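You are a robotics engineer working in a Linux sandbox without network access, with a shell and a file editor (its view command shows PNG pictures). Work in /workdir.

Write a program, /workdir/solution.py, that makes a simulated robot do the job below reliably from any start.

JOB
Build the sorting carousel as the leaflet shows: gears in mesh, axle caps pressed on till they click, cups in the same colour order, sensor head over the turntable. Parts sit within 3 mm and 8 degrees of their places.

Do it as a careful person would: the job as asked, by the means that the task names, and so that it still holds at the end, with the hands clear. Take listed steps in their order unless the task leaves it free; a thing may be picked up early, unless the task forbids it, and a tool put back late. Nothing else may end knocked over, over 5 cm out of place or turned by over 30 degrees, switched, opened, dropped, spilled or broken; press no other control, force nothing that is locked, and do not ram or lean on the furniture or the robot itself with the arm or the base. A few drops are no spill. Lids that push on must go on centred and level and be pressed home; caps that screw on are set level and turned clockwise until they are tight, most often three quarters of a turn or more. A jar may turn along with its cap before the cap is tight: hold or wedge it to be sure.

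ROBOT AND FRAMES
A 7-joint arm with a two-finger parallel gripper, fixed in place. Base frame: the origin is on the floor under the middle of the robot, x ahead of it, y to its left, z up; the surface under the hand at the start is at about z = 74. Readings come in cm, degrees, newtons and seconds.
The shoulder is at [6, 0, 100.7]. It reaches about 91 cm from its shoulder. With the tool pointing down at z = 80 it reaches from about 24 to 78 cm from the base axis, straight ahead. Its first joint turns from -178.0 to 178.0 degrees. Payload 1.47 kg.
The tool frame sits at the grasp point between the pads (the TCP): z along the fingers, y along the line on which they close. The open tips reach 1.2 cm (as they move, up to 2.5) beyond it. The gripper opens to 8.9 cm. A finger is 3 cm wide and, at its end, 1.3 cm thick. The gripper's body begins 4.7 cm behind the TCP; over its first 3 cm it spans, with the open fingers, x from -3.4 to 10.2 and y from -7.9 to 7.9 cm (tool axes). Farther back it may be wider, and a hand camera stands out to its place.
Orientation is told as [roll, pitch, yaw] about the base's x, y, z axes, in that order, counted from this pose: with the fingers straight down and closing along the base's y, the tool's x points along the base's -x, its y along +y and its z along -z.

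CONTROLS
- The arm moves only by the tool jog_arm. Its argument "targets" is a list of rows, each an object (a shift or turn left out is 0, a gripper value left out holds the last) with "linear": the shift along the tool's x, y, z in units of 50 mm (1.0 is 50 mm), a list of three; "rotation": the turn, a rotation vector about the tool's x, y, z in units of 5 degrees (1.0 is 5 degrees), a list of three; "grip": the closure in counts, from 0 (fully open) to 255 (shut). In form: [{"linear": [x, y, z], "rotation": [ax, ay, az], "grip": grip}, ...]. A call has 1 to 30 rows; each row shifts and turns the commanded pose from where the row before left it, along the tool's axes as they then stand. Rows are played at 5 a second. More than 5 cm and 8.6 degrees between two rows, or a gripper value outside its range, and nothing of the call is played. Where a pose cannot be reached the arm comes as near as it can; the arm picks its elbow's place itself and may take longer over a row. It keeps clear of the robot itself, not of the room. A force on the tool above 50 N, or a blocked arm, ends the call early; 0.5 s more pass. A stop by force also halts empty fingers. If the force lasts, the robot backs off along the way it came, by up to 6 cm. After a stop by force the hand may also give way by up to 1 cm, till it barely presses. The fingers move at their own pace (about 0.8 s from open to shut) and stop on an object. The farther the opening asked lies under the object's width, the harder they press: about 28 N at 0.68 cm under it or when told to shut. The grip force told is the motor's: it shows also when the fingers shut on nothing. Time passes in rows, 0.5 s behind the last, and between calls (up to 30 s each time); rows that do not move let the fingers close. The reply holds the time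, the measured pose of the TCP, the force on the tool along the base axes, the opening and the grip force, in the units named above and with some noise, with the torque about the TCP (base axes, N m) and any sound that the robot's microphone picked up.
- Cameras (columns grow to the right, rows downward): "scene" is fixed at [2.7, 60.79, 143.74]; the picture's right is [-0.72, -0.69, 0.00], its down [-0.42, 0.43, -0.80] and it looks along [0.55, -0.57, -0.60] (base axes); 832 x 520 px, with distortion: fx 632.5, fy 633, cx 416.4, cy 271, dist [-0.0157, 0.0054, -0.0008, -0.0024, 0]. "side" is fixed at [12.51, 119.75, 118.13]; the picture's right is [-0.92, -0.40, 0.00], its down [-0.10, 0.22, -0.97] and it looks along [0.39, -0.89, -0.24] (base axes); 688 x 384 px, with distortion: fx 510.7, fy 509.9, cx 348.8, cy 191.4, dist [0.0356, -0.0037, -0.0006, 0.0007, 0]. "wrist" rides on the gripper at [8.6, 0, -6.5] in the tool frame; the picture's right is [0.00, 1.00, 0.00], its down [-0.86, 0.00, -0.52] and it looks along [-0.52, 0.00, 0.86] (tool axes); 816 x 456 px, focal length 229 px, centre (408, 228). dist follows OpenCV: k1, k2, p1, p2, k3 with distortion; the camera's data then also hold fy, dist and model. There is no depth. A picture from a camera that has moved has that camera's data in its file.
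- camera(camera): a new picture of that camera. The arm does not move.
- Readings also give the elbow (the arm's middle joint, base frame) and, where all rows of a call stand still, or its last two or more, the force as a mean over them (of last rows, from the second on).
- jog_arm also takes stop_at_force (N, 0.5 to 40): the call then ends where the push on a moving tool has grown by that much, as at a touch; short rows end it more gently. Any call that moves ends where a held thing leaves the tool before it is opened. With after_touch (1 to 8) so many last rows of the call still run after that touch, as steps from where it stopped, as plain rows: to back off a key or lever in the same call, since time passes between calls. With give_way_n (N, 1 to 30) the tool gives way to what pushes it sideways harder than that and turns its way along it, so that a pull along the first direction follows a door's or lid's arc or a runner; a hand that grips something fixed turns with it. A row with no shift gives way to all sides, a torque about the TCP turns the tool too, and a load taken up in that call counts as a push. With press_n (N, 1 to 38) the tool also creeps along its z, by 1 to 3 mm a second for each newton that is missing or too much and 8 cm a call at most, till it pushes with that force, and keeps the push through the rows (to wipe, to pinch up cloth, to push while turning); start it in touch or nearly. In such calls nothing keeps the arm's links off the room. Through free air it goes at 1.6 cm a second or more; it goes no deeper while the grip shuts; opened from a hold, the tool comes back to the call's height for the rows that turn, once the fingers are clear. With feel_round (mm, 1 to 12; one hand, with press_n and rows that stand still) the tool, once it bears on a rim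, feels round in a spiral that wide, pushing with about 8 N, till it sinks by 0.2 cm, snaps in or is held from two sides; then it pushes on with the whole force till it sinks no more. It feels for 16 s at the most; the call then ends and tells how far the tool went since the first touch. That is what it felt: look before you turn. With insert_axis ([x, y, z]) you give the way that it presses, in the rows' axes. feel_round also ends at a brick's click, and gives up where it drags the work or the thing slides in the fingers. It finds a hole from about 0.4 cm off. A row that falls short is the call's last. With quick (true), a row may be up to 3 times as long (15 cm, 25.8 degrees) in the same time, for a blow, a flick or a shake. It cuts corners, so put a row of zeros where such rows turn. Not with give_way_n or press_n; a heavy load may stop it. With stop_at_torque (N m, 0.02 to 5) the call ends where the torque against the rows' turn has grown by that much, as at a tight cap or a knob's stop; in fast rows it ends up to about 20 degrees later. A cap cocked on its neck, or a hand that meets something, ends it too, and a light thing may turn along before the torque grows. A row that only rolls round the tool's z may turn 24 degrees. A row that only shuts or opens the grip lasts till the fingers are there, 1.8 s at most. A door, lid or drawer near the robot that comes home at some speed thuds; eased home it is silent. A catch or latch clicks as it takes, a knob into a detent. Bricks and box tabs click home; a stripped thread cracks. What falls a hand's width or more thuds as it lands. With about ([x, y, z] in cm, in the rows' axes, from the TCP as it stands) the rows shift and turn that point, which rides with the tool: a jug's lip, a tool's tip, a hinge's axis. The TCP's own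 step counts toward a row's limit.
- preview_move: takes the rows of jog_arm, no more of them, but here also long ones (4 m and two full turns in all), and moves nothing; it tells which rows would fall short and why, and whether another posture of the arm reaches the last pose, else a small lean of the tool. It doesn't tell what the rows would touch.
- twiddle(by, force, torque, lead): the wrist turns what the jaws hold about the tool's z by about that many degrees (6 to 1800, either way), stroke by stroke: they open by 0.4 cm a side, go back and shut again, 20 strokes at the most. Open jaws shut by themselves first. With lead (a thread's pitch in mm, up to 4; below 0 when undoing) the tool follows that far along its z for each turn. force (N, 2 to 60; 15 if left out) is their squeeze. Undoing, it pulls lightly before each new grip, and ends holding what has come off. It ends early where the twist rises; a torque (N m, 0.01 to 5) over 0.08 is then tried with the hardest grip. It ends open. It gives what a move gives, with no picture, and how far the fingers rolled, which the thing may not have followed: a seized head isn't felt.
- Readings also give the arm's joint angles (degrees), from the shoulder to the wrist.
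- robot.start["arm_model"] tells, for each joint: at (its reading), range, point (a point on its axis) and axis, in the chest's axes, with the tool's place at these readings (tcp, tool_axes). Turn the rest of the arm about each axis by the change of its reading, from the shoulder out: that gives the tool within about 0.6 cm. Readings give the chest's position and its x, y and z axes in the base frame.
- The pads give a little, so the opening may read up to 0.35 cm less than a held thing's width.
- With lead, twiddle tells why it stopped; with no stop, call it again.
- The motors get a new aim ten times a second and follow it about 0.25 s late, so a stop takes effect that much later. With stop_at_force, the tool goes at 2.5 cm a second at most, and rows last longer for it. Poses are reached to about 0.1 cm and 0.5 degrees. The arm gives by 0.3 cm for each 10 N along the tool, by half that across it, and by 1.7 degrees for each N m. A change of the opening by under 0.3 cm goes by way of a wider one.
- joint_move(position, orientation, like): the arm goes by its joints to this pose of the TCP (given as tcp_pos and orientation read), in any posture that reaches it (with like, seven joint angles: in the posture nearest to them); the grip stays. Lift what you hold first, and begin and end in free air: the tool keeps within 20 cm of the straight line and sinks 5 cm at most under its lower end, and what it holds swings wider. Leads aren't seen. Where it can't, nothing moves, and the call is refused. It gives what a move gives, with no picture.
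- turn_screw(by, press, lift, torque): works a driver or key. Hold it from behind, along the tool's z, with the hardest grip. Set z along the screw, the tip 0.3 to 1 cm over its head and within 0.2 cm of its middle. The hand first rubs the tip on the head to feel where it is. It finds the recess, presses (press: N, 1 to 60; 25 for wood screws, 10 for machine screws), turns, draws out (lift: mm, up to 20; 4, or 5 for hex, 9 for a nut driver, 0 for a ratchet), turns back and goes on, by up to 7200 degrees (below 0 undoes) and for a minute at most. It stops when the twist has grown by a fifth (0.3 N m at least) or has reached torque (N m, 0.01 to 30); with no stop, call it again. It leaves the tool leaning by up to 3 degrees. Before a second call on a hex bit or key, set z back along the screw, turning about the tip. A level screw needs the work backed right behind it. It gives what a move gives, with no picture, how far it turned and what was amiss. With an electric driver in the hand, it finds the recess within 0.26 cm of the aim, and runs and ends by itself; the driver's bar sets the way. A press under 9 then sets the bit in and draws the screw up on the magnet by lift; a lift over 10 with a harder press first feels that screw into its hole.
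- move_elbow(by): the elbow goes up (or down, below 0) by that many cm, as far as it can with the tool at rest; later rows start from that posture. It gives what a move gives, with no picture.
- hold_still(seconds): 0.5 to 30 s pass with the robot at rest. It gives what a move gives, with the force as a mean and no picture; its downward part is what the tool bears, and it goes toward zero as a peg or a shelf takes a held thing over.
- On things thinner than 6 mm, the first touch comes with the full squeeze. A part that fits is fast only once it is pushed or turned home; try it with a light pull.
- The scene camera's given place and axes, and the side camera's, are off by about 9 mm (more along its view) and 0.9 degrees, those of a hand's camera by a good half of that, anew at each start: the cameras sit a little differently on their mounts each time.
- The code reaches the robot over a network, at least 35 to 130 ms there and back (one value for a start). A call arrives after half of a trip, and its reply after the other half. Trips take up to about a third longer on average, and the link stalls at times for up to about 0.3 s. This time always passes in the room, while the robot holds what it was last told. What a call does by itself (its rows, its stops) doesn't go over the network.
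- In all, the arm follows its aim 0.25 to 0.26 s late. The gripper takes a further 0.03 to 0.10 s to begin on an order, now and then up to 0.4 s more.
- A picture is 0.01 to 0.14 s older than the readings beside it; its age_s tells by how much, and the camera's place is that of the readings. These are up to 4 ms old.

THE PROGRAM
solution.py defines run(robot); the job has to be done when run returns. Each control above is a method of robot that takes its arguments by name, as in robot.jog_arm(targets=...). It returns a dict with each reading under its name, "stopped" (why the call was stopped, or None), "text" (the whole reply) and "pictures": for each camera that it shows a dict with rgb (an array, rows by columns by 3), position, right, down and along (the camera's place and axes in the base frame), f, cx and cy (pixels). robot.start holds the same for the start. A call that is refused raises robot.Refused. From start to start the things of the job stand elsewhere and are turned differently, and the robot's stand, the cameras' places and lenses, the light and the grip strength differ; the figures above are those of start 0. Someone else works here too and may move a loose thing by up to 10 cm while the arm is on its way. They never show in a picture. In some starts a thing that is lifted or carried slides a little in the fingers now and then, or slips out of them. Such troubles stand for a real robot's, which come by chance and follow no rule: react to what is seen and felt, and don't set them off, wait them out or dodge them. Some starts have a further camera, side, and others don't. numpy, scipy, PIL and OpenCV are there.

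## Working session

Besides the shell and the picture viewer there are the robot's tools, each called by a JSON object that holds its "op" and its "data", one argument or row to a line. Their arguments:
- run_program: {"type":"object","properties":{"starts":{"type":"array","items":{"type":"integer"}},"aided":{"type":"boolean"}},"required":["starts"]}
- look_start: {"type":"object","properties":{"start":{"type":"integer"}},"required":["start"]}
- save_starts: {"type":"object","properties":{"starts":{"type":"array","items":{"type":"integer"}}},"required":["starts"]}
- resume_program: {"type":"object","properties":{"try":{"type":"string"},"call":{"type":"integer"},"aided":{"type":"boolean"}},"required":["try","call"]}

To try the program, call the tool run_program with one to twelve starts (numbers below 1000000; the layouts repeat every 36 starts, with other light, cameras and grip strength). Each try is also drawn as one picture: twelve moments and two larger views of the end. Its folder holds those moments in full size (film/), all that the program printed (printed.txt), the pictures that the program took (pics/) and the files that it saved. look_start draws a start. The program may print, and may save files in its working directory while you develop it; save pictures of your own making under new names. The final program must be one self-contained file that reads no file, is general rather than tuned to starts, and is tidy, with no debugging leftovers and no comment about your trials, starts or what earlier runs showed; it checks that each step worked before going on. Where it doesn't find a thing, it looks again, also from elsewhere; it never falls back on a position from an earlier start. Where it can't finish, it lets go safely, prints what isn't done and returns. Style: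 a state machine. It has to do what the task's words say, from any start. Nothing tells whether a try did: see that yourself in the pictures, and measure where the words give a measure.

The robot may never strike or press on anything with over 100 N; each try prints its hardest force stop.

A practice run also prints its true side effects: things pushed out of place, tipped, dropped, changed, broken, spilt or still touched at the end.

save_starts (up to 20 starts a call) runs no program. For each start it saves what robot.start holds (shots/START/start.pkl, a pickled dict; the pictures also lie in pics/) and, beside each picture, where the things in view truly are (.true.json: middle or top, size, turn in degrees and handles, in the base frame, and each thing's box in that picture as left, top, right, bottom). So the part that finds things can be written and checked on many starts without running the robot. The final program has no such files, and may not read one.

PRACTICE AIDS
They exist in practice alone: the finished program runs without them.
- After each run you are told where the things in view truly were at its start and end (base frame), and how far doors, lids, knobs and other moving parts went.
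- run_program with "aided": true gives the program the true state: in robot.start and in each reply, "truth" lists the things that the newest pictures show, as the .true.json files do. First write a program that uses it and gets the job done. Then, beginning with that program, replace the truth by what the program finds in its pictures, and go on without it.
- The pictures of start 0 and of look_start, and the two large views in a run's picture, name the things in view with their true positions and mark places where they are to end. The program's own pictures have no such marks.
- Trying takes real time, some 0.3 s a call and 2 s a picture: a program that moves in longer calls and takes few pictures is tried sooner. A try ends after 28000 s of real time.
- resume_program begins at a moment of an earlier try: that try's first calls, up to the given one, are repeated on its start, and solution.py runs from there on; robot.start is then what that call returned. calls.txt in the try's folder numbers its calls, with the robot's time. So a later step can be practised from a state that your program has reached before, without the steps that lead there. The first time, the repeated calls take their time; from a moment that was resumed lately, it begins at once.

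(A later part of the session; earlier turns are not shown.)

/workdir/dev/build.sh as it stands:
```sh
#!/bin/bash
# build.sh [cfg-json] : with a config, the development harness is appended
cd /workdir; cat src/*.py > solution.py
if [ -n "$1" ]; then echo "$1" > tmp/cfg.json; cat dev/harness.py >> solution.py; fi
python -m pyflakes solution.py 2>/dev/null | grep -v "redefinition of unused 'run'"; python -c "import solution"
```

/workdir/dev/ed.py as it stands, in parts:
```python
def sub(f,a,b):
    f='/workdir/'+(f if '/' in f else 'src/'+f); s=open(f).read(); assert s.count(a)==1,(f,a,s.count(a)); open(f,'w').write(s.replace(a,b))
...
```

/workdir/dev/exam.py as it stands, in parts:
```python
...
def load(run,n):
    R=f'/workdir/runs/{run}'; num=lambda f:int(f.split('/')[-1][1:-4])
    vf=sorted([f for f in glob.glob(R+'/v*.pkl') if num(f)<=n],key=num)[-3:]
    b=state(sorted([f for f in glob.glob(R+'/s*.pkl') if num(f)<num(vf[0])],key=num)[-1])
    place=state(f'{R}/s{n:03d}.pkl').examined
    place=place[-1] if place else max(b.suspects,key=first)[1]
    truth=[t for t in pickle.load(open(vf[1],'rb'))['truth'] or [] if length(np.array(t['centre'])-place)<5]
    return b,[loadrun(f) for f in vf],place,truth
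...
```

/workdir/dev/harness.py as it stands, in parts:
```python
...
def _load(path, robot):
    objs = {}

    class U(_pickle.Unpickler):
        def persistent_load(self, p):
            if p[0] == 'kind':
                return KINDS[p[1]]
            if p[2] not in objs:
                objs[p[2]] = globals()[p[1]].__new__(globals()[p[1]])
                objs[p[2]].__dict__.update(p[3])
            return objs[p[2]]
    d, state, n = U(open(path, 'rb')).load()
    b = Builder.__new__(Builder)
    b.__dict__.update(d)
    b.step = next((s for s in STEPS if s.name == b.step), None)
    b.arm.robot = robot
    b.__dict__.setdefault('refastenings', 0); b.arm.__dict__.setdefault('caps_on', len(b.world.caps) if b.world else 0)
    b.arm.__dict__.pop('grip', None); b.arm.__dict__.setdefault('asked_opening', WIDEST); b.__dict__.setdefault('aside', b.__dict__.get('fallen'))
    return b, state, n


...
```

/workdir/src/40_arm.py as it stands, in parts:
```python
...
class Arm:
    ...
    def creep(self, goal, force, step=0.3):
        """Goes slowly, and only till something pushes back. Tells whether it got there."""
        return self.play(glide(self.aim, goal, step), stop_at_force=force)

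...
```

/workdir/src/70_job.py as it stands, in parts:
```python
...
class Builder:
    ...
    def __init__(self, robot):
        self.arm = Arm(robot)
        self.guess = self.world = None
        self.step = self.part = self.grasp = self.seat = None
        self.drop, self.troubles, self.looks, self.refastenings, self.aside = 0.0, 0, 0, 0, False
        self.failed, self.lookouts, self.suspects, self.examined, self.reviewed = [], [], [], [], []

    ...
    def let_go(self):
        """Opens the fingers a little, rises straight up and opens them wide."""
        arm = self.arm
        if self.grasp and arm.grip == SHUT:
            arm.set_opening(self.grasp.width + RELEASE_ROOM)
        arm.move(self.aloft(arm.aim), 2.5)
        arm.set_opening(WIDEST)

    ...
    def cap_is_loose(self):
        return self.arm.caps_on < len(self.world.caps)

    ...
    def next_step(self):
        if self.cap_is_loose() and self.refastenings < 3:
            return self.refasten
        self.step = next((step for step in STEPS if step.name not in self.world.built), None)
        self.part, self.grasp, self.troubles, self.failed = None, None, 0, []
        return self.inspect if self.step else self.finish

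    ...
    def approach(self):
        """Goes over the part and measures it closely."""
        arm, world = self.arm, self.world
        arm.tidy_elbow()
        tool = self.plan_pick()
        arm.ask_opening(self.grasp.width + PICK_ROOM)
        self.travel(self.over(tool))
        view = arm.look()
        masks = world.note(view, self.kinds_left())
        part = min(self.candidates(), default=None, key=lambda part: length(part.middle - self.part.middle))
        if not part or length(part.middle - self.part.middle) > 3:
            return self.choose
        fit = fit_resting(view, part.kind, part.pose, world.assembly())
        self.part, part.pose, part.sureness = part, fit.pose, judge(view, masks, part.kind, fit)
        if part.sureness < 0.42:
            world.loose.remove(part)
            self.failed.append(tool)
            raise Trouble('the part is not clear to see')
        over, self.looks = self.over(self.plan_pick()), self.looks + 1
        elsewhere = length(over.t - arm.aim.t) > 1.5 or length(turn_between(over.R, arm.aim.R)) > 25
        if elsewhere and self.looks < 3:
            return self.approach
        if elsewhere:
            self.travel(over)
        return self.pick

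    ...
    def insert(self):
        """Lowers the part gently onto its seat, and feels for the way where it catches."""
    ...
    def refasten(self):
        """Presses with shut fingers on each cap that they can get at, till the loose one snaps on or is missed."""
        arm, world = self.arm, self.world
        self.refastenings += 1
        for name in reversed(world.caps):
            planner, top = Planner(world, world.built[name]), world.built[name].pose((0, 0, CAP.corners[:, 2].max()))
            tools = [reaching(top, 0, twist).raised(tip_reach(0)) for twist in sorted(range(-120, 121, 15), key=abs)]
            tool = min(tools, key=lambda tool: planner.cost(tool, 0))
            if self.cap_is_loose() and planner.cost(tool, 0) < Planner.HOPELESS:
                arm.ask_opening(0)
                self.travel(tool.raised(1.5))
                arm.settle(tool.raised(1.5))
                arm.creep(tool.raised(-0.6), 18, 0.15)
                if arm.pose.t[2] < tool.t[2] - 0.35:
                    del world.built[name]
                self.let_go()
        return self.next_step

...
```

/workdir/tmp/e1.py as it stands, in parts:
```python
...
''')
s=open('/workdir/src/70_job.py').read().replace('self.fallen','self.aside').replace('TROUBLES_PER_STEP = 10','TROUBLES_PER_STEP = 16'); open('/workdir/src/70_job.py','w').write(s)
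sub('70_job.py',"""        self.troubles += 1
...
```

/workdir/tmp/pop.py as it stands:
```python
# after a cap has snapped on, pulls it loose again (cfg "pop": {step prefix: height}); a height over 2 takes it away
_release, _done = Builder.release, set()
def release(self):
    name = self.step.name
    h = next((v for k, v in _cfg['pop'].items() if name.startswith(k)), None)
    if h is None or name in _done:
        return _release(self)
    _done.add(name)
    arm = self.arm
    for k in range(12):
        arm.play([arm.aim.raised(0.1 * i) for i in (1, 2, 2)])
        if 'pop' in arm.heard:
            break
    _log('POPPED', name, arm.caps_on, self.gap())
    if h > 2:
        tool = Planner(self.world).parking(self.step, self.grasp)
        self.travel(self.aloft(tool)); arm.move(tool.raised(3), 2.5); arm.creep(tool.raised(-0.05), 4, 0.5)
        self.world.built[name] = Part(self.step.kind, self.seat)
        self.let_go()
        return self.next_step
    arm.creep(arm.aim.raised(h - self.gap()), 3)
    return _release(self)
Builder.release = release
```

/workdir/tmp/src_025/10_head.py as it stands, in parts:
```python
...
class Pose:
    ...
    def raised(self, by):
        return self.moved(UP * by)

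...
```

```bash
cd /workdir && for s in 36 37; do echo == $s; grep -A16 -E "^check \[cap for the large" runs/027_start$s/log.txt | cut -c1-230; done;  grep -A9 -E "^check \[cap for the medium" runs/027_start36/log.txt | cut -c1-230
```

```text
== 36
check [cap for the large gear] ->358 cpu 0.2 match [0.99, 0.99, 0.4] n=136 [-0.   -0.01  0.11  0.02 -0.15  0.  ]
next_step [cap for the large gear] ->358 cpu 0.0 
    #359 jog_ 5  t 880.7 [66.06, 3.24, 87.91] err [0.02 0.04 0.  ] F [-0.4, -0.2, 0.3] o 0.01 j37 6.2 2.2 0.6s 
    #360 jog_ 16 {'stop_at_force': 18} t 884.5 [66.17, 3.24, 86.45] err [0.13 0.04 0.64] F [-3.1, 0.2, 8.8] o 0.01 j37 6.1 2.3 1.4s 
    #361 jog_ 1  t 885.9 [66.17, 3.24, 86.4] err [0.13 0.04 0.59] F [-0.6, -0.8, 0.2] o 2.47 j37 6.0 2.3 0.6s mean force: [-0.06, -0.11, 0.6]
    #362 jog_ 4  t 887.3 [66.14, 3.18, 87.63] err [ 0.1  -0.02 -0.15] F [0.1, 0.9, 0.3] o 2.47 j37 6.1 2.1 0.5s 
    #363 jog_ 1  t 888.6 [66.14, 3.17, 87.63] err [ 0.05 -0.01 -0.06] F [0.2, -0.5, -0.3] o 8.89 j37 6.1 2.1 0.4s mean force: [-0.04, -0.24, -0.24]
    #364 jog_ 10  t 892.4 [66.92, -6.32, 83.12] err [-0.12  0.03  0.11] F [0.0, 1.1, 0.3] o 0.02 j37 2.4 0.8 1.2s 
    #365 jog_ 3  t 893.5 [67.1, -6.28, 83.08] err [0.06 0.07 0.07] F [-0.3, 1.0, 0.3] o 0.02 j37 2.4 0.9 0.4s 
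    #366 jog_ 2  t 894.5 [67.06, -6.3, 82.99] err [ 0.02  0.05 -0.02] F [-0.5, 0.5, 0.8] o 0.02 j37 2.4 0.9 0.4s 
    #367 jog_ 16 {'stop_at_force': 18} t 898.3 [67.07, -6.43, 81.46] err [ 0.03 -0.08  0.55] F [-3.5, -0.1, 7.1] o 0.02 j37 2.4 0.8 1.3s 
    #368 jog_ 1  t 899.9 [67.06, -6.21, 81.49] err [0.02 0.14 0.58] F [1.2, 2.9, 0.8] o 2.47 j37 2.4 0.8 1.0s mean force: [0.34, 1.54, 0.47]
    #369 jog_ 6  t 901.7 [66.98, -6.23, 87.65] err [-0.06  0.12 -0.13] F [1.0, -0.8, 0.7] o 2.49 j37 2.4 0.8 1.0s 
    #370 jog_ 1  t 903.0 [66.98, -6.24, 87.64] err [-0.02  0.04 -0.06] F [-0.9, 0.7, 0.5] o 8.84 j37 2.4 0.8 0.5s mean force: [0.19, -0.08, -0.12]
refasten [cap for the large gear] ->370 cpu 1.0 
next_step [cap for the pinion] ->370 cpu 0.0 
inspect [cap for the pinion] ->370 cpu 0.0 
== 37
check [cap for the large gear] ->293 cpu 0.3 match [0.89, 0.89, 0.36] n=136 [-0.    0.01  0.01 -0.02  0.09 -0.  ]
next_step [cap for the large gear] ->293 cpu 0.0 
    #294 jog_ 16  t 719.5 [66.1, -6.74, 88.04] err [0.08 0.08 0.13] F [-0.9, -0.1, 0.6] o 0.0 j37 -5.4 -1.6 1.7s 
    #295 jog_ 3  t 720.8 [65.94, -6.78, 87.87] err [-0.08  0.04 -0.04] F [-0.8, 0.6, -0.5] o 0.0 j37 -5.2 -2.1 0.5s 
    #296 jog_ 2  t 721.8 [65.95, -6.78, 87.86] err [-0.07  0.04 -0.05] F [-0.3, -0.2, -0.7] o 0.0 j37 -5.2 -2.1 0.4s 
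    #297 jog_ 2  t 722.8 [66.09, -6.77, 87.89] err [ 0.07  0.05 -0.02] F [0.9, -0.4, 0.6] o 0.0 j37 -5.2 -2.1 0.4s 
    #298 jog_ 2  t 723.9 [66.1, -6.77, 87.93] err [0.08 0.05 0.02] F [0.1, 0.2, 0.2] o 0.0 j37 -5.2 -2.1 0.4s 
    #299 jog_ 16 {'stop_at_force': 18} t 727.7 [66.15, -6.88, 86.45] err [ 0.13 -0.06  0.64] F [-2.8, 0.9, 8.9] o 0.0 j37 -5.0 -2.4 1.4s 
    #300 jog_ 1  t 729.4 [66.13, -6.87, 86.44] err [ 0.11 -0.05  0.63] F [0.1, -0.2, 0.0] o 2.48 j37 -5.0 -2.4 0.7s mean force: [-0.18, -0.17, 0.51]
    #301 jog_ 4  t 730.9 [66.03, -6.8, 87.72] err [ 0.01  0.02 -0.06] F [-0.4, -0.7, 0.6] o 2.48 j37 -5.2 -1.9 0.5s 
    #302 jog_ 1  t 732.3 [66.02, -6.8, 87.71] err [-0.01  0.   -0.03] F [-0.1, -1.7, 0.0] o 8.88 j37 -5.2 -1.9 0.5s mean force: [0.13, 0.0, -0.06]
    #303 jog_ 9  t 735.1 [66.95, -16.61, 83.19] err [-0.06 -0.24  0.18] F [0.4, 0.0, 0.0] o 0.0 j37 -7.7 -3.3 1.0s 
    #304 jog_ 3  t 736.4 [67.0, -16.37, 83.03] err [-0.01  0.    0.02] F [0.1, 0.0, -0.8] o 0.0 j37 -7.7 -3.0 0.9s 
    #305 jog_ 16 {'stop_at_force': 18} t 740.2 [67.11, -16.28, 81.47] err [0.1  0.09 0.56] F [-3.1, 2.1, 8.3] o 0.0 j37 -7.4 -3.3 1.5s 
    #306 jog_ 1  t 742.3 [67.17, -16.17, 81.56] err [0.16 0.2  0.65] F [1.8, 1.3, 1.4] o 2.41 j37 -7.4 -3.2 1.4s mean force: [1.32, 0.82, 1.12]
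    #307 jog_ 6  t 744.1 [67.09, -16.28, 87.55] err [ 0.08  0.09 -0.23] F [0.4, 0.1, 1.2] o 2.46 j37 -7.8 -2.8 1.7s 
    #308 jog_ 1  t 745.6 [67.09, -16.29, 87.55] err [ 0.04  0.03 -0.08] F [0.5, 0.3, -0.1] o 8.86 j37 -7.8 -2.8 0.5s mean force: [-0.04, -0.13, 0.09]
check [cap for the medium gear] ->222 cpu 0.2 match [1.0, 1.0, 0.37] n=136 [-0.01  0.01  0.02 -0.03 -0.11 -0.  ]
next_step [cap for the medium gear] ->222 cpu 0.0 
    #223 jog_ 12  t 574.5 [64.14, -2.94, 82.87] err [ 0.13  0.06 -0.14] F [0.1, 0.0, 0.1] o 0.0 j37 17.8 7.7 1.1s 
    #224 jog_ 3  t 575.7 [63.94, -2.99, 83.04] err [-0.07  0.01  0.03] F [-0.5, -0.2, 0.1] o 0.0 j37 17.8 7.6 0.5s 
    #225 jog_ 16 {'stop_at_force': 18} t 579.5 [63.99, -2.99, 81.45] err [-0.02  0.01  0.54] F [-3.8, 0.8, 10.1] o 0.0 j37 17.3 7.9 1.4s heard: snap
    #226 jog_ 1  t 581.5 [63.95, -3.0, 81.45] err [-0.06  0.    0.54] F [0.5, -0.2, -0.8] o 2.46 j37 17.3 7.9 0.8s mean force: [-0.02, 0.05, 0.61]
    #227 jog_ 6  t 583.2 [63.87, -2.95, 87.17] err [-0.14  0.05  0.07] F [-0.8, 0.5, -0.6] o 2.46 j37 18.2 6.5 0.6s 
    #228 jog_ 1  t 584.8 [63.88, -2.95, 87.17] err [-0.06  0.03  0.02] F [0.6, 0.4, 0.6] o 8.9 j37 18.2 6.5 0.8s mean force: [-0.03, 0.12, 0.09]
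refasten [cap for the medium gear] ->228 cpu 0.5 
next_step [cap for the small gear] ->228 cpu 0.0 
```

```bash
cd /workdir && python - <<'E'
import sys; sys.path.insert(0,'dev')
from ed import *
sub('src/70_job.py',"""        arm, world = self.arm, self.world
        self.refastenings += 1
""","""        arm, world, self.grasp = self.arm, self.world, None
""")
sub('src/70_job.py',"arm.creep(tool.raised(-0.6), 18, 0.15)","arm.creep(tool.raised(-1.2), 14, 0.15)")
sub('src/70_job.py',"""                self.let_go()
        return self.next_step
""","""                self.let_go()
        self.vain_presses += self.cap_is_loose()
        return self.next_step
""")
sub('src/70_job.py',"self.refastenings < 3","self.vain_presses < 2")
sub('src/70_job.py',"self.refastenings, self.aside","self.vain_presses, self.aside")
sub('dev/harness.py',"'refastenings'","'vain_presses'")
E
dev/build.sh '{"patch":"pop.py","pop":{"cap for the medium":0.3,"cap for the small":5,"cap for the large":0.3,"cap for the pinion":0.3},"stop":"red cup"}'
```

```text
(no output)
```

{"op": "run_program", "data": {
  "starts": [38,39],
  "aided": true
}}

```text
start 38: the program ran to its end; ended at 847 s after 330 calls; force stops 0; side effects: none; picture: runs/028_start38/film.png
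truly, at the start (base frame, cm): large gear middle [60.7, -30.8, 75.9], turned 108.0 degrees; medium gear middle [59.9, -45.5, 74.5], turned 43.0 degrees; small gear middle [50.3, -50.0, 74.5], turned -3.0 degrees; pinion middle [38.6, -44.8, 75.9], turned 29.0 degrees; brass bush middle [50.8, 2.0, 74.7], turned 77.0 degrees; brass bush middle [64.9, 16.0, 74.7], turned -87.0 degrees; brass bush middle [40.2, -14.3, 74.7], turned 132.0 degrees; brass bush middle [43.7, -20.7, 74.7], turned -17.0 degrees; turntable middle [55.6, 29.8, 75.5], turned -53.0 degrees; red sorting cup middle [71.5, 20.0, 75.2], turned 4.0 degrees; green sorting cup middle [45.7, -4.2, 75.2], turned -39.0 degrees; blue sorting cup middle [40.7, 16.9, 75.2], turned 177.0 degrees; yellow sorting cup middle [41.0, 35.3, 75.2], turned -73.0 degrees; crank handle middle [70.1, -18.5, 75.8], turned -85.0 degrees; square mast middle [48.6, -20.8, 74.7], turned 7.0 degrees; sensor head middle [46.2, -35.5, 75.2], turned 49.0 degrees
truly, at the end (base frame, cm): large gear middle [61.0, -1.8, 78.3], turned 180.0 degrees; medium gear middle [59.0, -8.0, 76.9], turned -19.0 degrees; small gear middle [62.0, -11.4, 76.9], turned -47.0 degrees; pinion middle [60.2, -14.7, 78.3], turned -8.0 degrees; brass bush middle [61.0, -1.8, 75.7], turned 127.0 degrees; brass bush middle [59.0, -8.0, 75.7], turned 109.0 degrees; brass bush middle [60.2, -14.7, 75.7], turned 117.0 degrees; brass bush middle [62.0, -11.4, 75.7], turned -2.0 degrees; turntable middle [61.0, -1.8, 80.8], turned -90.0 degrees; red sorting cup middle [71.5, 20.0, 75.2], turned 4.0 degrees; green sorting cup middle [45.7, -4.2, 75.2], turned -39.0 degrees; blue sorting cup middle [40.7, 16.9, 75.2], turned 177.0 degrees; yellow sorting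 cup middle [41.0, 35.3, 75.2], turned -73.0 degrees; crank handle middle [58.8, -14.6, 81.1], turned 172.0 degrees; square mast middle [48.6, -20.8, 74.7], turned 7.0 degrees; sensor head middle [46.2, -35.5, 75.2], turned 49.0 degrees
turntable: the part is not clear to see
real 703 calls 329

start 39: the program ran to its end; ended at 876 s after 364 calls; force stops 0; side effects: none; picture: runs/028_start39/film.png
truly, at the start (base frame, cm): large gear middle [65.9, -31.7, 75.9], turned -150.0 degrees; medium gear middle [54.8, -35.7, 74.5], turned 31.0 degrees; small gear middle [37.4, -50.1, 74.5], turned 66.0 degrees; pinion middle [46.6, -32.0, 75.9], turned -3.0 degrees; brass bush middle [48.6, -15.7, 74.7], turned -151.0 degrees; brass bush middle [70.1, -0.8, 74.7], turned -103.0 degrees; brass bush middle [50.8, -24.4, 74.7], turned -174.0 degrees; brass bush middle [54.6, 16.8, 74.7], turned 44.0 degrees; turntable middle [65.8, 15.4, 75.5], turned -91.0 degrees; red sorting cup middle [42.4, 12.4, 75.2], turned 2.0 degrees; green sorting cup middle [38.2, -10.0, 75.2], turned 150.0 degrees; blue sorting cup middle [51.4, 27.0, 75.2], turned -88.0 degrees; yellow sorting cup middle [49.9, 7.6, 75.2], turned -44.0 degrees; crank handle middle [45.7, -49.1, 75.8], turned -58.0 degrees; square mast middle [36.6, -25.9, 74.7], turned -6.0 degrees; sensor head middle [44.5, -41.0, 75.2], turned 140.0 degrees
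truly, at the end (base frame, cm): large gear middle [61.0, -6.8, 78.3], turned -89.0 degrees; medium gear middle [59.0, -13.0, 76.9], turned -23.0 degrees; small gear middle [62.0, -16.4, 76.9], turned 42.0 degrees; pinion middle [60.3, -19.7, 78.3], turned 174.0 degrees; brass bush middle [62.0, -16.4, 75.7], turned -153.0 degrees; brass bush middle [61.0, -6.8, 75.7], turned 162.0 degrees; brass bush middle [59.0, -13.0, 75.7], turned -107.0 degrees; brass bush middle [60.2, -19.7, 75.7], turned -13.0 degrees; turntable middle [61.0, -6.8, 80.8], turned 180.0 degrees; red sorting cup middle [42.4, 12.4, 75.2], turned 2.0 degrees; green sorting cup middle [38.2, -10.0, 75.2], turned 150.0 degrees; blue sorting cup middle [51.4, 27.0, 75.2], turned -88.0 degrees; yellow sorting cup middle [49.9, 7.6, 75.2], turned -44.0 degrees; crank handle middle [58.8, -19.5, 81.1], turned 174.0 degrees; square mast middle [36.6, -25.9, 74.7], turned -6.0 degrees; sensor head middle [44.5, -41.0, 75.2], turned 140.0 degrees
medium gear: nothing of the right width is between the fingers
real 694 calls 363
```

```bash
cd /workdir && for s in 38 39; do echo == $s; grep -E "POPPED|refasten|heard|TROUBLE|force': 14|leant" runs/028_start$s/log.txt | cut -c1-220; python - <<E
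import pickle
t=pickle.load(open('runs/028_start$s/end_truth.pkl','rb')); t=t['things'] if isinstance(t,dict) else t
print([(x['name'][:6],x['centre'],x['tilt']) for x in t if x['name'].split()[0] in('crank','turntable')])
E
done
```

```text
== 38
    #162 jog_ 3  t 413.9 [59.24, -8.34, 80.12] err [0.03 0.08 0.98] F [-11.9, 3.9, 18.6] o 1.72 j37 -12.8 38.6 2.0s heard: snap
    #165 jog_ 3  t 417.9 [59.24, -8.37, 80.64] err [ 0.   -0.03  0.12] F [-3.0, 1.4, 0.1] o 1.72 j37 -12.8 38.5 1.0s heard: pop
POPPED cap for the medium gear 0 0.26617205281215206
    #173 jog_ 20 {'stop_at_force': 14} t 432.4 [59.0, -8.08, 81.46] err [ 0.03 -0.05  1.15] F [-0.1, 0.1, 0.2] o 0.0 j37 -7.4 -3.0 1.7s heard: snap | stopped in row 18: the force on the tool changed by as much as was ask
refasten [cap for the medium gear] ->175 cpu 0.5 
    #186 jog_ 3  t 466.3 [62.0, -11.41, 80.27] err [ 0.03 -0.02  0.55] F [-5.5, 1.5, 11.2] o 1.8 j37 -0.4 -42.4 0.8s heard: snap
    #189 jog_ 3  t 470.0 [62.05, -11.42, 80.76] err [ 0.05 -0.02  0.11] F [-1.1, 0.8, -1.0] o 1.8 j37 -0.5 -42.3 0.7s heard: pop
POPPED cap for the small gear 1 0.4500062095008701
    #198 jog_ 20 {'stop_at_force': 14} t 494.7 [62.04, -11.43, 80.81] err [ 0.04 -0.05  0.5 ] F [-2.4, 1.6, 8.6] o 0.0 j37 -3.3 -1.4 1.5s 
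refasten [cap for the small gear] ->200 cpu 0.7 
    #213 jog_ 3  t 528.4 [62.01, -11.38, 80.2] err [-0.02  0.02  0.76] F [-7.2, 1.4, 13.1] o 1.79 j37 -12.7 102.4 0.7s heard: snap
TROUBLE the part is not clear to see
    #281 jog_ 3  t 712.8 [61.02, -2.22, 85.4] err [ 0.   -0.05  0.57] F [-6.6, 0.4, 10.6] o 1.76 j37 -13.8 -108.3 0.8s heard: snap
    #284 jog_ 3  t 716.6 [61.02, -2.22, 85.86] err [ 0.01 -0.    0.07] F [-0.1, -0.1, -0.7] o 1.76 j37 -13.8 -108.2 0.8s heard: pop
POPPED cap for the large gear 2 0.42001832764998426
    #291 jog_ 20 {'stop_at_force': 14} t 730.3 [61.01, -1.91, 86.37] err [ 0.03 -0.08  1.16] F [-1.2, 0.0, 1.5] o 0.0 j37 -32.2 -10.9 1.6s heard: snap | stopped in row 17: the force on the tool changed by as much as was 
refasten [cap for the large gear] ->293 cpu 0.7 
    #313 jog_ 3  t 817.4 [60.14, -14.69, 83.3] err [-0.03  0.02  0.61] F [-6.9, 2.0, 11.6] o 1.77 j37 -13.3 -5.5 1.2s heard: snap
    #316 jog_ 3  t 821.1 [60.16, -14.69, 83.73] err [ 0.03 -0.01  0.04] F [-0.5, -0.2, -0.7] o 1.77 j37 -13.4 -5.3 0.9s heard: pop
POPPED cap for the pinion 3 0.44009195937331924
    #325 jog_ 20 {'stop_at_force': 14} t 837.0 [60.25, -14.67, 84.47] err [0.02 0.03 1.17] F [-0.2, 0.5, 0.9] o 0.02 j37 -24.2 65.9 2.8s heard: snap | stopped in row 18: the force on the tool changed by as much as was as
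refasten [cap for the pinion] ->327 cpu 1.0 
[('turnta', [61.0, -1.8, 80.8], 0), ('crank ', [58.8, -14.6, 81.1], 5)]
== 39
TROUBLE nothing of the right width is between the fingers
    #187 jog_ 3  t 484.0 [58.84, -12.48, 80.2] err [ 0.07 -0.08  0.57] F [-3.7, -1.1, 11.6] o 1.79 j37 -2.1 61.3 0.7s heard: snap
    #190 jog_ 3  t 487.7 [58.77, -12.48, 80.63] err [-0.06 -0.01  0.03] F [0.5, 0.7, 0.6] o 1.79 j37 -2.1 61.2 0.7s heard: pop
POPPED cap for the medium gear 0 0.40221803698464953
    #201 jog_ 20 {'stop_at_force': 14} t 505.3 [58.97, -13.13, 81.48] err [ 0.02 -0.09  1.17] F [0.0, -0.6, 0.9] o 0.0 j37 7.6 2.8 1.7s heard: snap | stopped in row 17: the force on the tool changed by as much as was ask
refasten [cap for the medium gear] ->203 cpu 0.5 
    #218 jog_ 3  t 540.5 [62.01, -16.41, 80.09] err [-0.04  0.04  0.42] F [-8.9, 4.0, 10.0] o 1.78 j37 -4.2 102.0 0.7s heard: snap
    #222 jog_ 3  t 545.9 [61.99, -16.42, 80.6] err [-0.02 -0.01 -0.09] F [-0.3, -1.4, -0.6] o 1.78 j37 -4.3 102.1 1.1s heard: pop
POPPED cap for the small gear 1 0.3099168038525164
    #231 jog_ 20 {'stop_at_force': 14} t 572.4 [61.93, -16.45, 80.81] err [-0.05 -0.06  0.5 ] F [0.8, -0.5, 1.1] o 0.0 j37 8.3 4.1 1.6s stopped in row 20: the force on the tool changed by as much as was asked; the comman
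refasten [cap for the small gear] ->233 cpu 0.7 
    #248 jog_ 3  t 608.0 [62.01, -16.37, 80.22] err [ 0.02 -0.02  0.64] F [-2.6, -0.6, 10.0] o 1.76 j37 6.5 76.8 0.9s heard: snap
    #306 jog_ 3  t 729.3 [60.63, -6.83, 85.42] err [ 0.02 -0.    0.67] F [-5.0, 1.1, 11.9] o 1.83 j37 8.0 -6.2 0.6s heard: snap
    #310 jog_ 3  t 734.2 [60.57, -6.86, 85.95] err [-0.06 -0.03 -0.07] F [3.2, 2.3, -0.2] o 1.83 j37 8.1 -6.6 0.7s heard: pop
POPPED cap for the large gear 2 0.5330990171003833
    #317 jog_ 20 {'stop_at_force': 14} t 746.8 [61.09, -6.8, 86.4] err [0.11 0.04 1.19] F [-0.6, 0.1, 0.7] o 0.0 j37 9.2 3.3 1.7s heard: snap | stopped in row 17: the force on the tool changed by as much as was asked; th
refasten [cap for the large gear] ->319 cpu 0.8 
    #344 jog_ 3  t 842.8 [60.28, -19.73, 83.2] err [ 0.01 -0.03  0.81] F [-4.5, 0.6, 11.8] o 1.76 j37 3.5 -3.7 1.3s heard: snap
    #348 jog_ 3  t 847.9 [60.19, -19.75, 83.77] err [-0.09 -0.02 -0.03] F [4.1, -0.9, -1.4] o 1.76 j37 3.6 -4.0 1.0s heard: pop
POPPED cap for the pinion 3 0.5798928036658566
    #359 jog_ 20 {'stop_at_force': 14} t 866.2 [60.31, -19.68, 84.47] err [0.11 0.03 1.17] F [-1.4, 0.6, 1.5] o 0.0 j37 -9.7 71.5 2.4s heard: snap | stopped in row 19: the force on the tool changed by as much as was aske
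refasten [cap for the pinion] ->361 cpu 1.2 
[('turnta', [61.0, -6.8, 80.8], 0), ('crank ', [58.8, -19.5, 81.1], 5)]
```

```bash
cd /workdir && dev/build.sh '{}' && rm -rf tmp/src_029 && cp -r src tmp/src_029
```

```text
(no output)
```

{"op": "run_program", "data": {
  "starts": [40,42,43,44,45,46,48,49]
}}

```text
start 40: the program ran to its end; ended at 815 s after 402 calls; force stops 0; side effects: none; picture: runs/029_start40/film.png
truly, at the start (base frame, cm): large gear middle [70.9, -17.8, 75.9], turned 125.0 degrees; medium gear middle [59.4, -38.4, 74.5], turned -139.0 degrees; small gear middle [51.0, -15.0, 74.5], turned -49.0 degrees; pinion middle [65.7, -28.7, 75.9], turned 23.0 degrees; brass bush middle [54.6, -6.8, 74.7], turned 9.0 degrees; brass bush middle [49.2, 4.3, 74.7], turned 104.0 degrees; brass bush middle [52.0, -21.3, 74.7], turned 0.0 degrees; brass bush middle [44.6, -2.9, 74.7], turned 28.0 degrees; turntable middle [65.6, 29.4, 75.5], turned 1.0 degrees; red sorting cup middle [47.9, 14.0, 75.2], turned -71.0 degrees; green sorting cup middle [46.5, 43.3, 75.2], turned 119.0 degrees; blue sorting cup middle [45.9, 34.5, 75.2], turned -22.0 degrees; yellow sorting cup middle [52.9, 25.4, 75.2], turned -102.0 degrees; crank handle middle [47.9, -40.1, 75.8], turned -57.0 degrees; square mast middle [43.5, -14.6, 74.7], turned -4.0 degrees; sensor head middle [60.2, -19.2, 75.2], turned 100.0 degrees
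truly, at the end (base frame, cm): large gear middle [66.0, 8.2, 78.3], turned 91.0 degrees; medium gear middle [64.0, 2.0, 76.9], turned 123.0 degrees; small gear middle [67.0, -1.4, 76.9], turned -93.0 degrees; pinion middle [65.3, -4.7, 78.3], turned 175.0 degrees; brass bush middle [66.0, 8.2, 75.7], turned 82.0 degrees; brass bush middle [64.0, 2.0, 75.7], turned 21.0 degrees; brass bush middle [67.0, -1.4, 75.7], turned -52.0 degrees; brass bush middle [65.2, -4.7, 75.7], turned 9.0 degrees; turntable middle [66.0, 8.2, 80.8], turned 0.0 degrees; red sorting cup middle [69.1, 5.1, 81.0], turned -160.0 degrees; green sorting cup middle [69.0, 11.2, 81.0], turned 88.0 degrees; blue sorting cup middle [63.0, 11.3, 81.0], turned -112.0 degrees; yellow sorting cup middle [63.0, 5.2, 81.0], turned -87.0 degrees; crank handle middle [63.8, -4.5, 81.1], turned 175.0 degrees; square mast middle [66.0, 16.7, 80.1], turned 180.0 degrees; sensor head middle [66.0, 14.5, 84.5], turned -90.0 degrees
The carousel is built.
real 813 calls 401

start 42: the program ran to its end; ended at 972 s after 440 calls; force stops 0; side effects: none; picture: runs/029_start42/film.png
truly, at the start (base frame, cm): large gear middle [64.7, -16.6, 75.9], turned 155.0 degrees; medium gear middle [55.5, -33.6, 74.5], turned 156.0 degrees; small gear middle [67.5, -33.0, 74.5], turned 143.0 degrees; pinion middle [55.1, -8.2, 75.9], turned 81.0 degrees; brass bush middle [49.9, 26.5, 74.7], turned -28.0 degrees; brass bush middle [40.8, -29.8, 74.7], turned 5.0 degrees; brass bush middle [37.8, -3.9, 74.7], turned 97.0 degrees; brass bush middle [55.9, -14.0, 74.7], turned -89.0 degrees; turntable middle [76.7, 40.6, 75.5], turned 87.0 degrees; red sorting cup middle [64.5, 29.6,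 75.2], turned 66.0 degrees; green sorting cup middle [39.0, 5.2, 75.2], turned -100.0 degrees; blue sorting cup middle [54.0, 37.9, 75.2], turned -74.0 degrees; yellow sorting cup middle [46.5, 50.0, 75.2], turned 152.0 degrees; crank handle middle [47.1, -10.6, 75.8], turned -179.0 degrees; square mast middle [45.6, -23.3, 74.7], turned -11.0 degrees; sensor head middle [47.4, -2.1, 75.2], turned -108.0 degrees
truly, at the end (base frame, cm): large gear middle [61.0, 13.2, 78.3], turned 1.0 degrees; medium gear middle [59.0, 7.0, 76.9], turned 69.0 degrees; small gear middle [62.0, 3.6, 76.9], turned 88.0 degrees; pinion middle [60.2, 0.3, 78.3], turned 174.0 degrees; brass bush middle [61.0, 13.2, 75.7], turned -6.0 degrees; brass bush middle [60.2, 0.3, 75.7], turned 51.0 degrees; brass bush middle [62.0, 3.6, 75.7], turned 114.0 degrees; brass bush middle [59.0, 7.0, 75.7], turned 124.0 degrees; turntable middle [61.0, 13.2, 80.8], turned 0.0 degrees; red sorting cup middle [64.1, 10.2, 81.0], turned -26.0 degrees; green sorting cup middle [64.1, 16.3, 81.0], turned -69.0 degrees; blue sorting cup middle [58.0, 16.2, 81.0], turned -165.0 degrees; yellow sorting cup middle [58.0, 10.2, 81.0], turned -179.0 degrees; crank handle middle [58.8, 0.5, 81.1], turned 174.0 degrees; square mast middle [61.0, 21.7, 80.1], turned 180.0 degrees; sensor head middle [61.0, 19.3, 84.5], turned -90.0 degrees
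cap for the small gear: the arm did not get there (stopped in row 14: the held thing left the tool; the commanded pose is now the measured one)
cap for the small gear: the arm did not get there (stopped in row 30: the held thing left the tool; the commanded pose is now the measured one)
The carousel is built.
real 942 calls 439

start 43: the program ran to its end; ended at 831 s after 398 calls; force stops 0; side effects: none; picture: runs/029_start43/film.png
truly, at the start (base frame, cm): large gear middle [69.1, -32.3, 75.9], turned 123.0 degrees; medium gear middle [74.0, -46.8, 74.5], turned 3.0 degrees; small gear middle [63.3, -44.6, 74.5], turned 12.0 degrees; pinion middle [54.5, -49.9, 75.9], turned 112.0 degrees; brass bush middle [78.3, 1.3, 74.7], turned 101.0 degrees; brass bush middle [44.2, -33.0, 74.7], turned 145.0 degrees; brass bush middle [40.7, -42.3, 74.7], turned 61.0 degrees; brass bush middle [44.1, -4.0, 74.7], turned 168.0 degrees; turntable middle [79.3, 26.0, 75.5], turned -137.0 degrees; red sorting cup middle [62.2, 11.5, 75.2], turned -98.0 degrees; green sorting cup middle [53.4, -6.6, 75.2], turned -73.0 degrees; blue sorting cup middle [57.8, 33.2, 75.2], turned -63.0 degrees; yellow sorting cup middle [51.2, 10.6, 75.2], turned 106.0 degrees; crank handle middle [42.4, -19.9, 75.8], turned 136.0 degrees; square mast middle [53.3, -23.1, 74.7], turned 5.0 degrees; sensor head middle [50.8, -38.8, 75.2], turned -160.0 degrees
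truly, at the end (base frame, cm): large gear middle [66.0, -1.8, 78.3], turned 180.0 degrees; medium gear middle [64.0, -8.0, 76.9], turned 141.0 degrees; small gear middle [67.0, -11.4, 76.9], turned -3.0 degrees; pinion middle [65.2, -14.7, 78.3], turned 175.0 degrees; brass bush middle [66.0, -1.8, 75.7], turned -110.0 degrees; brass bush middle [64.0, -8.0, 75.7], turned -165.0 degrees; brass bush middle [65.2, -14.7, 75.7], turned 91.0 degrees; brass bush middle [67.0, -11.4, 75.7], turned 164.0 degrees; turntable middle [66.0, -1.8, 80.8], turned -90.0 degrees; red sorting cup middle [69.1, -4.9, 81.0], turned 97.0 degrees; green sorting cup middle [69.0, 1.2, 81.0], turned -28.0 degrees; blue sorting cup middle [63.0, 1.1, 81.0], turned -139.0 degrees; yellow sorting cup middle [63.0, -5.0, 81.0], turned 136.0 degrees; crank handle middle [63.8, -14.6, 81.1], turned 175.0 degrees; square mast middle [66.0, 6.6, 80.1], turned 180.0 degrees; sensor head middle [66.0, 4.3, 84.5], turned -90.0 degrees
bush for the large gear: the arm did not get there (stopped in row 12: the held thing left the tool; the commanded pose is now the measured one)
The carousel is built.
real 840 calls 397

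start 44: the program ran to its end; ended at 740 s after 349 calls; force stops 0; side effects: none; picture: runs/029_start44/film.png
truly, at the start (base frame, cm): large gear middle [64.3, -22.5, 75.9], turned 152.0 degrees; medium gear middle [45.2, -43.7, 74.5], turned -125.0 degrees; small gear middle [64.5, -33.1, 74.5], turned -23.0 degrees; pinion middle [53.0, -26.7, 75.9], turned 2.0 degrees; brass bush middle [71.2, 3.5, 74.7], turned -127.0 degrees; brass bush middle [49.9, -4.0, 74.7], turned -113.0 degrees; brass bush middle [45.9, -15.7, 74.7], turned -172.0 degrees; brass bush middle [46.7, -10.3, 74.7], turned -126.0 degrees; turntable middle [68.2, 32.3, 75.5], turned -163.0 degrees; red sorting cup middle [50.2, 37.5, 75.2], turned 112.0 degrees; green sorting cup middle [47.6, 6.0, 75.2], turned 128.0 degrees; blue sorting cup middle [38.7, 28.8, 75.2], turned -52.0 degrees; yellow sorting cup middle [39.5, 41.2, 75.2], turned -75.0 degrees; crank handle middle [43.4, -26.4, 75.8], turned 74.0 degrees; square mast middle [37.5, -20.5, 74.7], turned -13.0 degrees; sensor head middle [65.8, -42.5, 75.2], turned -143.0 degrees
truly, at the end (base frame, cm): large gear middle [61.0, 3.2, 78.3], turned 1.0 degrees; medium gear middle [59.0, -3.0, 76.9], turned 140.0 degrees; small gear middle [62.0, -6.4, 76.9], turned -47.0 degrees; pinion middle [60.2, -9.7, 78.3], turned -7.0 degrees; brass bush middle [61.0, 3.2, 75.7], turned -127.0 degrees; brass bush middle [59.0, -3.0, 75.7], turned 162.0 degrees; brass bush middle [60.2, -9.7, 75.7], turned 168.0 degrees; brass bush middle [62.0, -6.4, 75.7], turned -113.0 degrees; turntable middle [61.0, 3.2, 80.8], turned 92.0 degrees; red sorting cup middle [64.1, 0.3, 81.0], turned 24.0 degrees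; green sorting cup middle [64.0, 6.3, 81.0], turned 160.0 degrees; blue sorting cup middle [57.9, 6.2, 81.0], turned -140.0 degrees; yellow sorting cup middle [58.1, 0.1, 81.0], turned -43.0 degrees; crank handle middle [58.8, -9.5, 81.1], turned 173.0 degrees; square mast middle [61.0, 11.7, 80.1], turned 180.0 degrees; sensor head middle [61.0, 9.4, 84.5], turned -90.0 degrees
The carousel is built.
real 744 calls 348

start 45: the program ran to its end; ended at 854 s after 387 calls; force stops 0; side effects: none; picture: runs/029_start45/film.png
truly, at the start (base frame, cm): large gear middle [65.1, -29.4, 75.9], turned 54.0 degrees; medium gear middle [51.9, -42.0, 74.5], turned -59.0 degrees; small gear middle [60.3, -41.4, 74.5], turned 157.0 degrees; pinion middle [45.6, -25.2, 75.9], turned -82.0 degrees; brass bush middle [42.1, 3.2, 74.7], turned -151.0 degrees; brass bush middle [46.1, -1.1, 74.7], turned 11.0 degrees; brass bush middle [50.1, -35.3, 74.7], turned 78.0 degrees; brass bush middle [70.5, 3.6, 74.7], turned -158.0 degrees; turntable middle [70.2, 30.0, 75.5], turned -121.0 degrees; red sorting cup middle [44.9, 9.1, 75.2], turned 148.0 degrees; green sorting cup middle [59.9, 15.6, 75.2], turned -86.0 degrees; blue sorting cup middle [40.0, 28.2, 75.2], turned 107.0 degrees; yellow sorting cup middle [36.0, 5.1, 75.2], turned 127.0 degrees; crank handle middle [53.8, -27.3, 75.8], turned -71.0 degrees; square mast middle [40.4, -25.1, 74.7], turned 6.0 degrees; sensor head middle [40.8, -42.5, 75.2], turned 126.0 degrees
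truly, at the end (base frame, cm): large gear middle [61.0, -1.8, 78.3], turned -92.0 degrees; medium gear middle [59.0, -8.0, 76.9], turned -105.0 degrees; small gear middle [62.0, -11.4, 76.9], turned 124.0 degrees; pinion middle [60.2, -14.7, 78.3], turned 2.0 degrees; brass bush middle [60.2, -14.7, 75.7], turned 41.0 degrees; brass bush middle [59.0, -8.0, 75.7], turned 8.0 degrees; brass bush middle [62.0, -11.4, 75.7], turned 128.0 degrees; brass bush middle [61.0, -1.8, 75.7], turned 123.0 degrees; turntable middle [61.0, -1.8, 80.8], turned 179.0 degrees; red sorting cup middle [64.0, -4.9, 81.0], turned 57.0 degrees; green sorting cup middle [64.1, 1.2, 81.0], turned -56.0 degrees; blue sorting cup middle [58.0, 1.2, 81.0], turned 17.0 degrees; yellow sorting cup middle [58.0, -4.8, 81.0], turned 126.0 degrees; crank handle middle [58.8, -14.8, 81.1], turned -179.0 degrees; square mast middle [61.0, 6.6, 80.1], turned 180.0 degrees; sensor head middle [61.0, 4.3, 84.5], turned -90.0 degrees
bush for the small gear: the arm did not get there (stopped in row 13: the held thing left the tool; the commanded pose is now the measured one)
The carousel is built.
real 848 calls 386

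start 46: the program ran to its end; ended at 938 s after 408 calls; force stops 0; side effects: none; picture: runs/029_start46/film.png
truly, at the start (base frame, cm): large gear middle [65.7, -13.2, 75.9], turned -56.0 degrees; medium gear middle [67.0, -30.4, 74.5], turned 85.0 degrees; small gear middle [59.1, -23.8, 74.5], turned -9.0 degrees; pinion middle [52.1, -24.4, 75.9], turned 114.0 degrees; brass bush middle [41.6, 4.4, 74.7], turned -100.0 degrees; brass bush middle [70.5, 0.6, 74.7], turned 152.0 degrees; brass bush middle [45.1, 34.2, 74.7], turned 168.0 degrees; brass bush middle [45.6, 3.1, 74.7], turned -99.0 degrees; turntable middle [68.8, 41.1, 75.5], turned -15.0 degrees; red sorting cup middle [45.8, 40.1, 75.2], turned 110.0 degrees; green sorting cup middle [46.7, 24.5, 75.2], turned 127.0 degrees; blue sorting cup middle [45.9, 10.0, 75.2], turned -174.0 degrees; yellow sorting cup middle [39.4, 14.4, 75.2], turned -82.0 degrees; crank handle middle [48.5, -12.2, 75.8], turned 32.0 degrees; square mast middle [41.4, -19.5, 74.7], turned -19.0 degrees; sensor head middle [39.8, -30.5, 75.2], turned 14.0 degrees
truly, at the end (base frame, cm): large gear middle [61.0, 13.2, 78.3], turned -180.0 degrees; medium gear middle [59.0, 7.0, 76.9], turned 15.0 degrees; small gear middle [62.0, 3.6, 76.9], turned -47.0 degrees; pinion middle [60.2, 0.3, 78.3], turned -6.0 degrees; brass bush middle [60.2, 0.3, 75.7], turned -108.0 degrees; brass bush middle [61.0, 13.2, 75.7], turned -115.0 degrees; brass bush middle [62.0, 3.6, 75.7], turned 136.0 degrees; brass bush middle [59.0, 7.0, 75.7], turned -127.0 degrees; turntable middle [61.0, 13.2, 80.8], turned -91.0 degrees; red sorting cup middle [64.1, 10.1, 81.0], turned 29.0 degrees; green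 sorting cup middle [64.2, 16.1, 81.0], turned 158.0 degrees; blue sorting cup middle [58.0, 16.2, 81.0], turned 125.0 degrees; yellow sorting cup middle [58.0, 10.2, 81.0], turned -83.0 degrees; crank handle middle [58.8, 0.4, 81.1], turned 174.0 degrees; square mast middle [61.0, 21.7, 80.1], turned 180.0 degrees; sensor head middle [61.0, 19.4, 84.5], turned -90.0 degrees
bush for the large gear: nothing of the right width is between the fingers
bush for the large gear: the part has left the fingers
red cup: the arm did not get there (stopped in row 8: the held thing left the tool; the commanded pose is now the measured one)
The carousel is built.
real 970 calls 407

start 48: the program ran to its end; ended at 948 s after 419 calls; force stops 0; side effects: none; picture: runs/029_start48/film.png
truly, at the start (base frame, cm): large gear middle [41.0, -8.5, 75.9], turned 97.0 degrees; medium gear middle [55.4, -36.2, 74.5], turned 147.0 degrees; small gear middle [43.1, -32.2, 74.5], turned 134.0 degrees; pinion middle [51.1, -19.8, 75.9], turned -57.0 degrees; brass bush middle [40.9, -19.0, 74.7], turned -12.0 degrees; brass bush middle [42.7, 21.0, 74.7], turned -146.0 degrees; brass bush middle [45.4, -18.5, 74.7], turned -160.0 degrees; brass bush middle [56.0, -28.6, 74.7], turned -124.0 degrees; turntable middle [68.6, 38.6, 75.5], turned 41.0 degrees; red sorting cup middle [41.4, 34.6, 75.2], turned 109.0 degrees; green sorting cup middle [65.6, 17.5, 75.2], turned 33.0 degrees; blue sorting cup middle [34.2, 20.3, 75.2], turned -93.0 degrees; yellow sorting cup middle [45.7, 26.7, 75.2], turned -141.0 degrees; crank handle middle [39.7, 10.4, 75.8], turned 27.0 degrees; square mast middle [34.2, -20.9, 74.7], turned 20.0 degrees; sensor head middle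 [33.5, -35.5, 75.2], turned -80.0 degrees
truly, at the end (base frame, cm): large gear middle [56.0, 8.2, 78.3], turned 180.0 degrees; medium gear middle [54.0, 2.0, 76.9], turned 70.0 degrees; small gear middle [57.0, -1.4, 76.9], turned 108.0 degrees; pinion middle [55.3, -4.7, 78.3], turned 175.0 degrees; brass bush middle [57.0, -1.4, 75.7], turned 17.0 degrees; brass bush middle [56.0, 8.2, 75.7], turned 144.0 degrees; brass bush middle [54.0, 2.0, 75.7], turned 147.0 degrees; brass bush middle [55.3, -4.7, 75.7], turned -90.0 degrees; turntable middle [56.0, 8.2, 80.8], turned 90.0 degrees; red sorting cup middle [59.1, 5.1, 81.0], turned -1.0 degrees; green sorting cup middle [59.1, 11.2, 81.0], turned 63.0 degrees; blue sorting cup middle [53.0, 11.2, 81.0], turned -168.0 degrees; yellow sorting cup middle [53.0, 5.2, 81.0], turned -127.0 degrees; crank handle middle [53.8, -4.6, 81.1], turned 175.0 degrees; square mast middle [56.0, 16.6, 80.1], turned 180.0 degrees; sensor head middle [56.0, 14.3, 84.5], turned -90.0 degrees
cap for the small gear: the arm did not get there (stopped in row 11: the held thing left the tool; the commanded pose is now the measured one)
red cup: the arm did not get there (stopped in row 20: the held thing left the tool; the commanded pose is now the measured one)
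The carousel is built.
real 945 calls 418

start 49: the program ran to its end; ended at 714 s after 341 calls; force stops 0; side effects: none; picture: runs/029_start49/film.png
truly, at the start (base frame, cm): large gear middle [68.7, -24.3, 75.9], turned 87.0 degrees; medium gear middle [55.3, -43.2, 74.5], turned -139.0 degrees; small gear middle [66.8, -39.2, 74.5], turned 86.0 degrees; pinion middle [43.5, -29.5, 75.9], turned 160.0 degrees; brass bush middle [72.5, -1.3, 74.7], turned 67.0 degrees; brass bush middle [47.4, 11.3, 74.7], turned 23.0 degrees; brass bush middle [58.8, -18.8, 74.7], turned -153.0 degrees; brass bush middle [50.1, -27.1, 74.7], turned 40.0 degrees; turntable middle [58.8, 32.0, 75.5], turned 78.0 degrees; red sorting cup middle [41.2, 40.2, 75.2], turned -57.0 degrees; green sorting cup middle [69.5, 19.5, 75.2], turned 23.0 degrees; blue sorting cup middle [47.1, 4.7, 75.2], turned 88.0 degrees; yellow sorting cup middle [44.0, 24.3, 75.2], turned 47.0 degrees; crank handle middle [44.1, -13.8, 75.8], turned 26.0 degrees; square mast middle [38.2, -23.7, 74.7], turned 0.0 degrees; sensor head middle [40.9, -38.2, 75.2], turned 157.0 degrees
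truly, at the end (base frame, cm): large gear middle [61.0, 3.2, 78.3], turned -90.0 degrees; medium gear middle [59.0, -3.0, 76.9], turned 123.0 degrees; small gear middle [62.0, -6.4, 76.9], turned 65.0 degrees; pinion middle [60.2, -9.7, 78.3], turned 174.0 degrees; brass bush middle [61.0, 3.2, 75.7], turned 94.0 degrees; brass bush middle [62.0, -6.4, 75.7], turned 12.0 degrees; brass bush middle [59.0, -3.0, 75.7], turned 147.0 degrees; brass bush middle [60.3, -9.7, 75.7], turned 32.0 degrees; turntable middle [61.0, 3.2, 80.8], turned 91.0 degrees; red sorting cup middle [64.1, 0.2, 81.0], turned -146.0 degrees; green sorting cup middle [64.0, 6.3, 81.0], turned 53.0 degrees; blue sorting cup middle [58.0, 6.1, 81.0], turned 44.0 degrees; yellow sorting cup middle [58.0, 0.1, 81.0], turned 61.0 degrees; crank handle middle [58.8, -9.6, 81.1], turned 174.0 degrees; square mast middle [61.0, 11.6, 80.1], turned 180.0 degrees; sensor head middle [61.0, 9.3, 84.5], turned -90.0 degrees
The carousel is built.
real 740 calls 340
```

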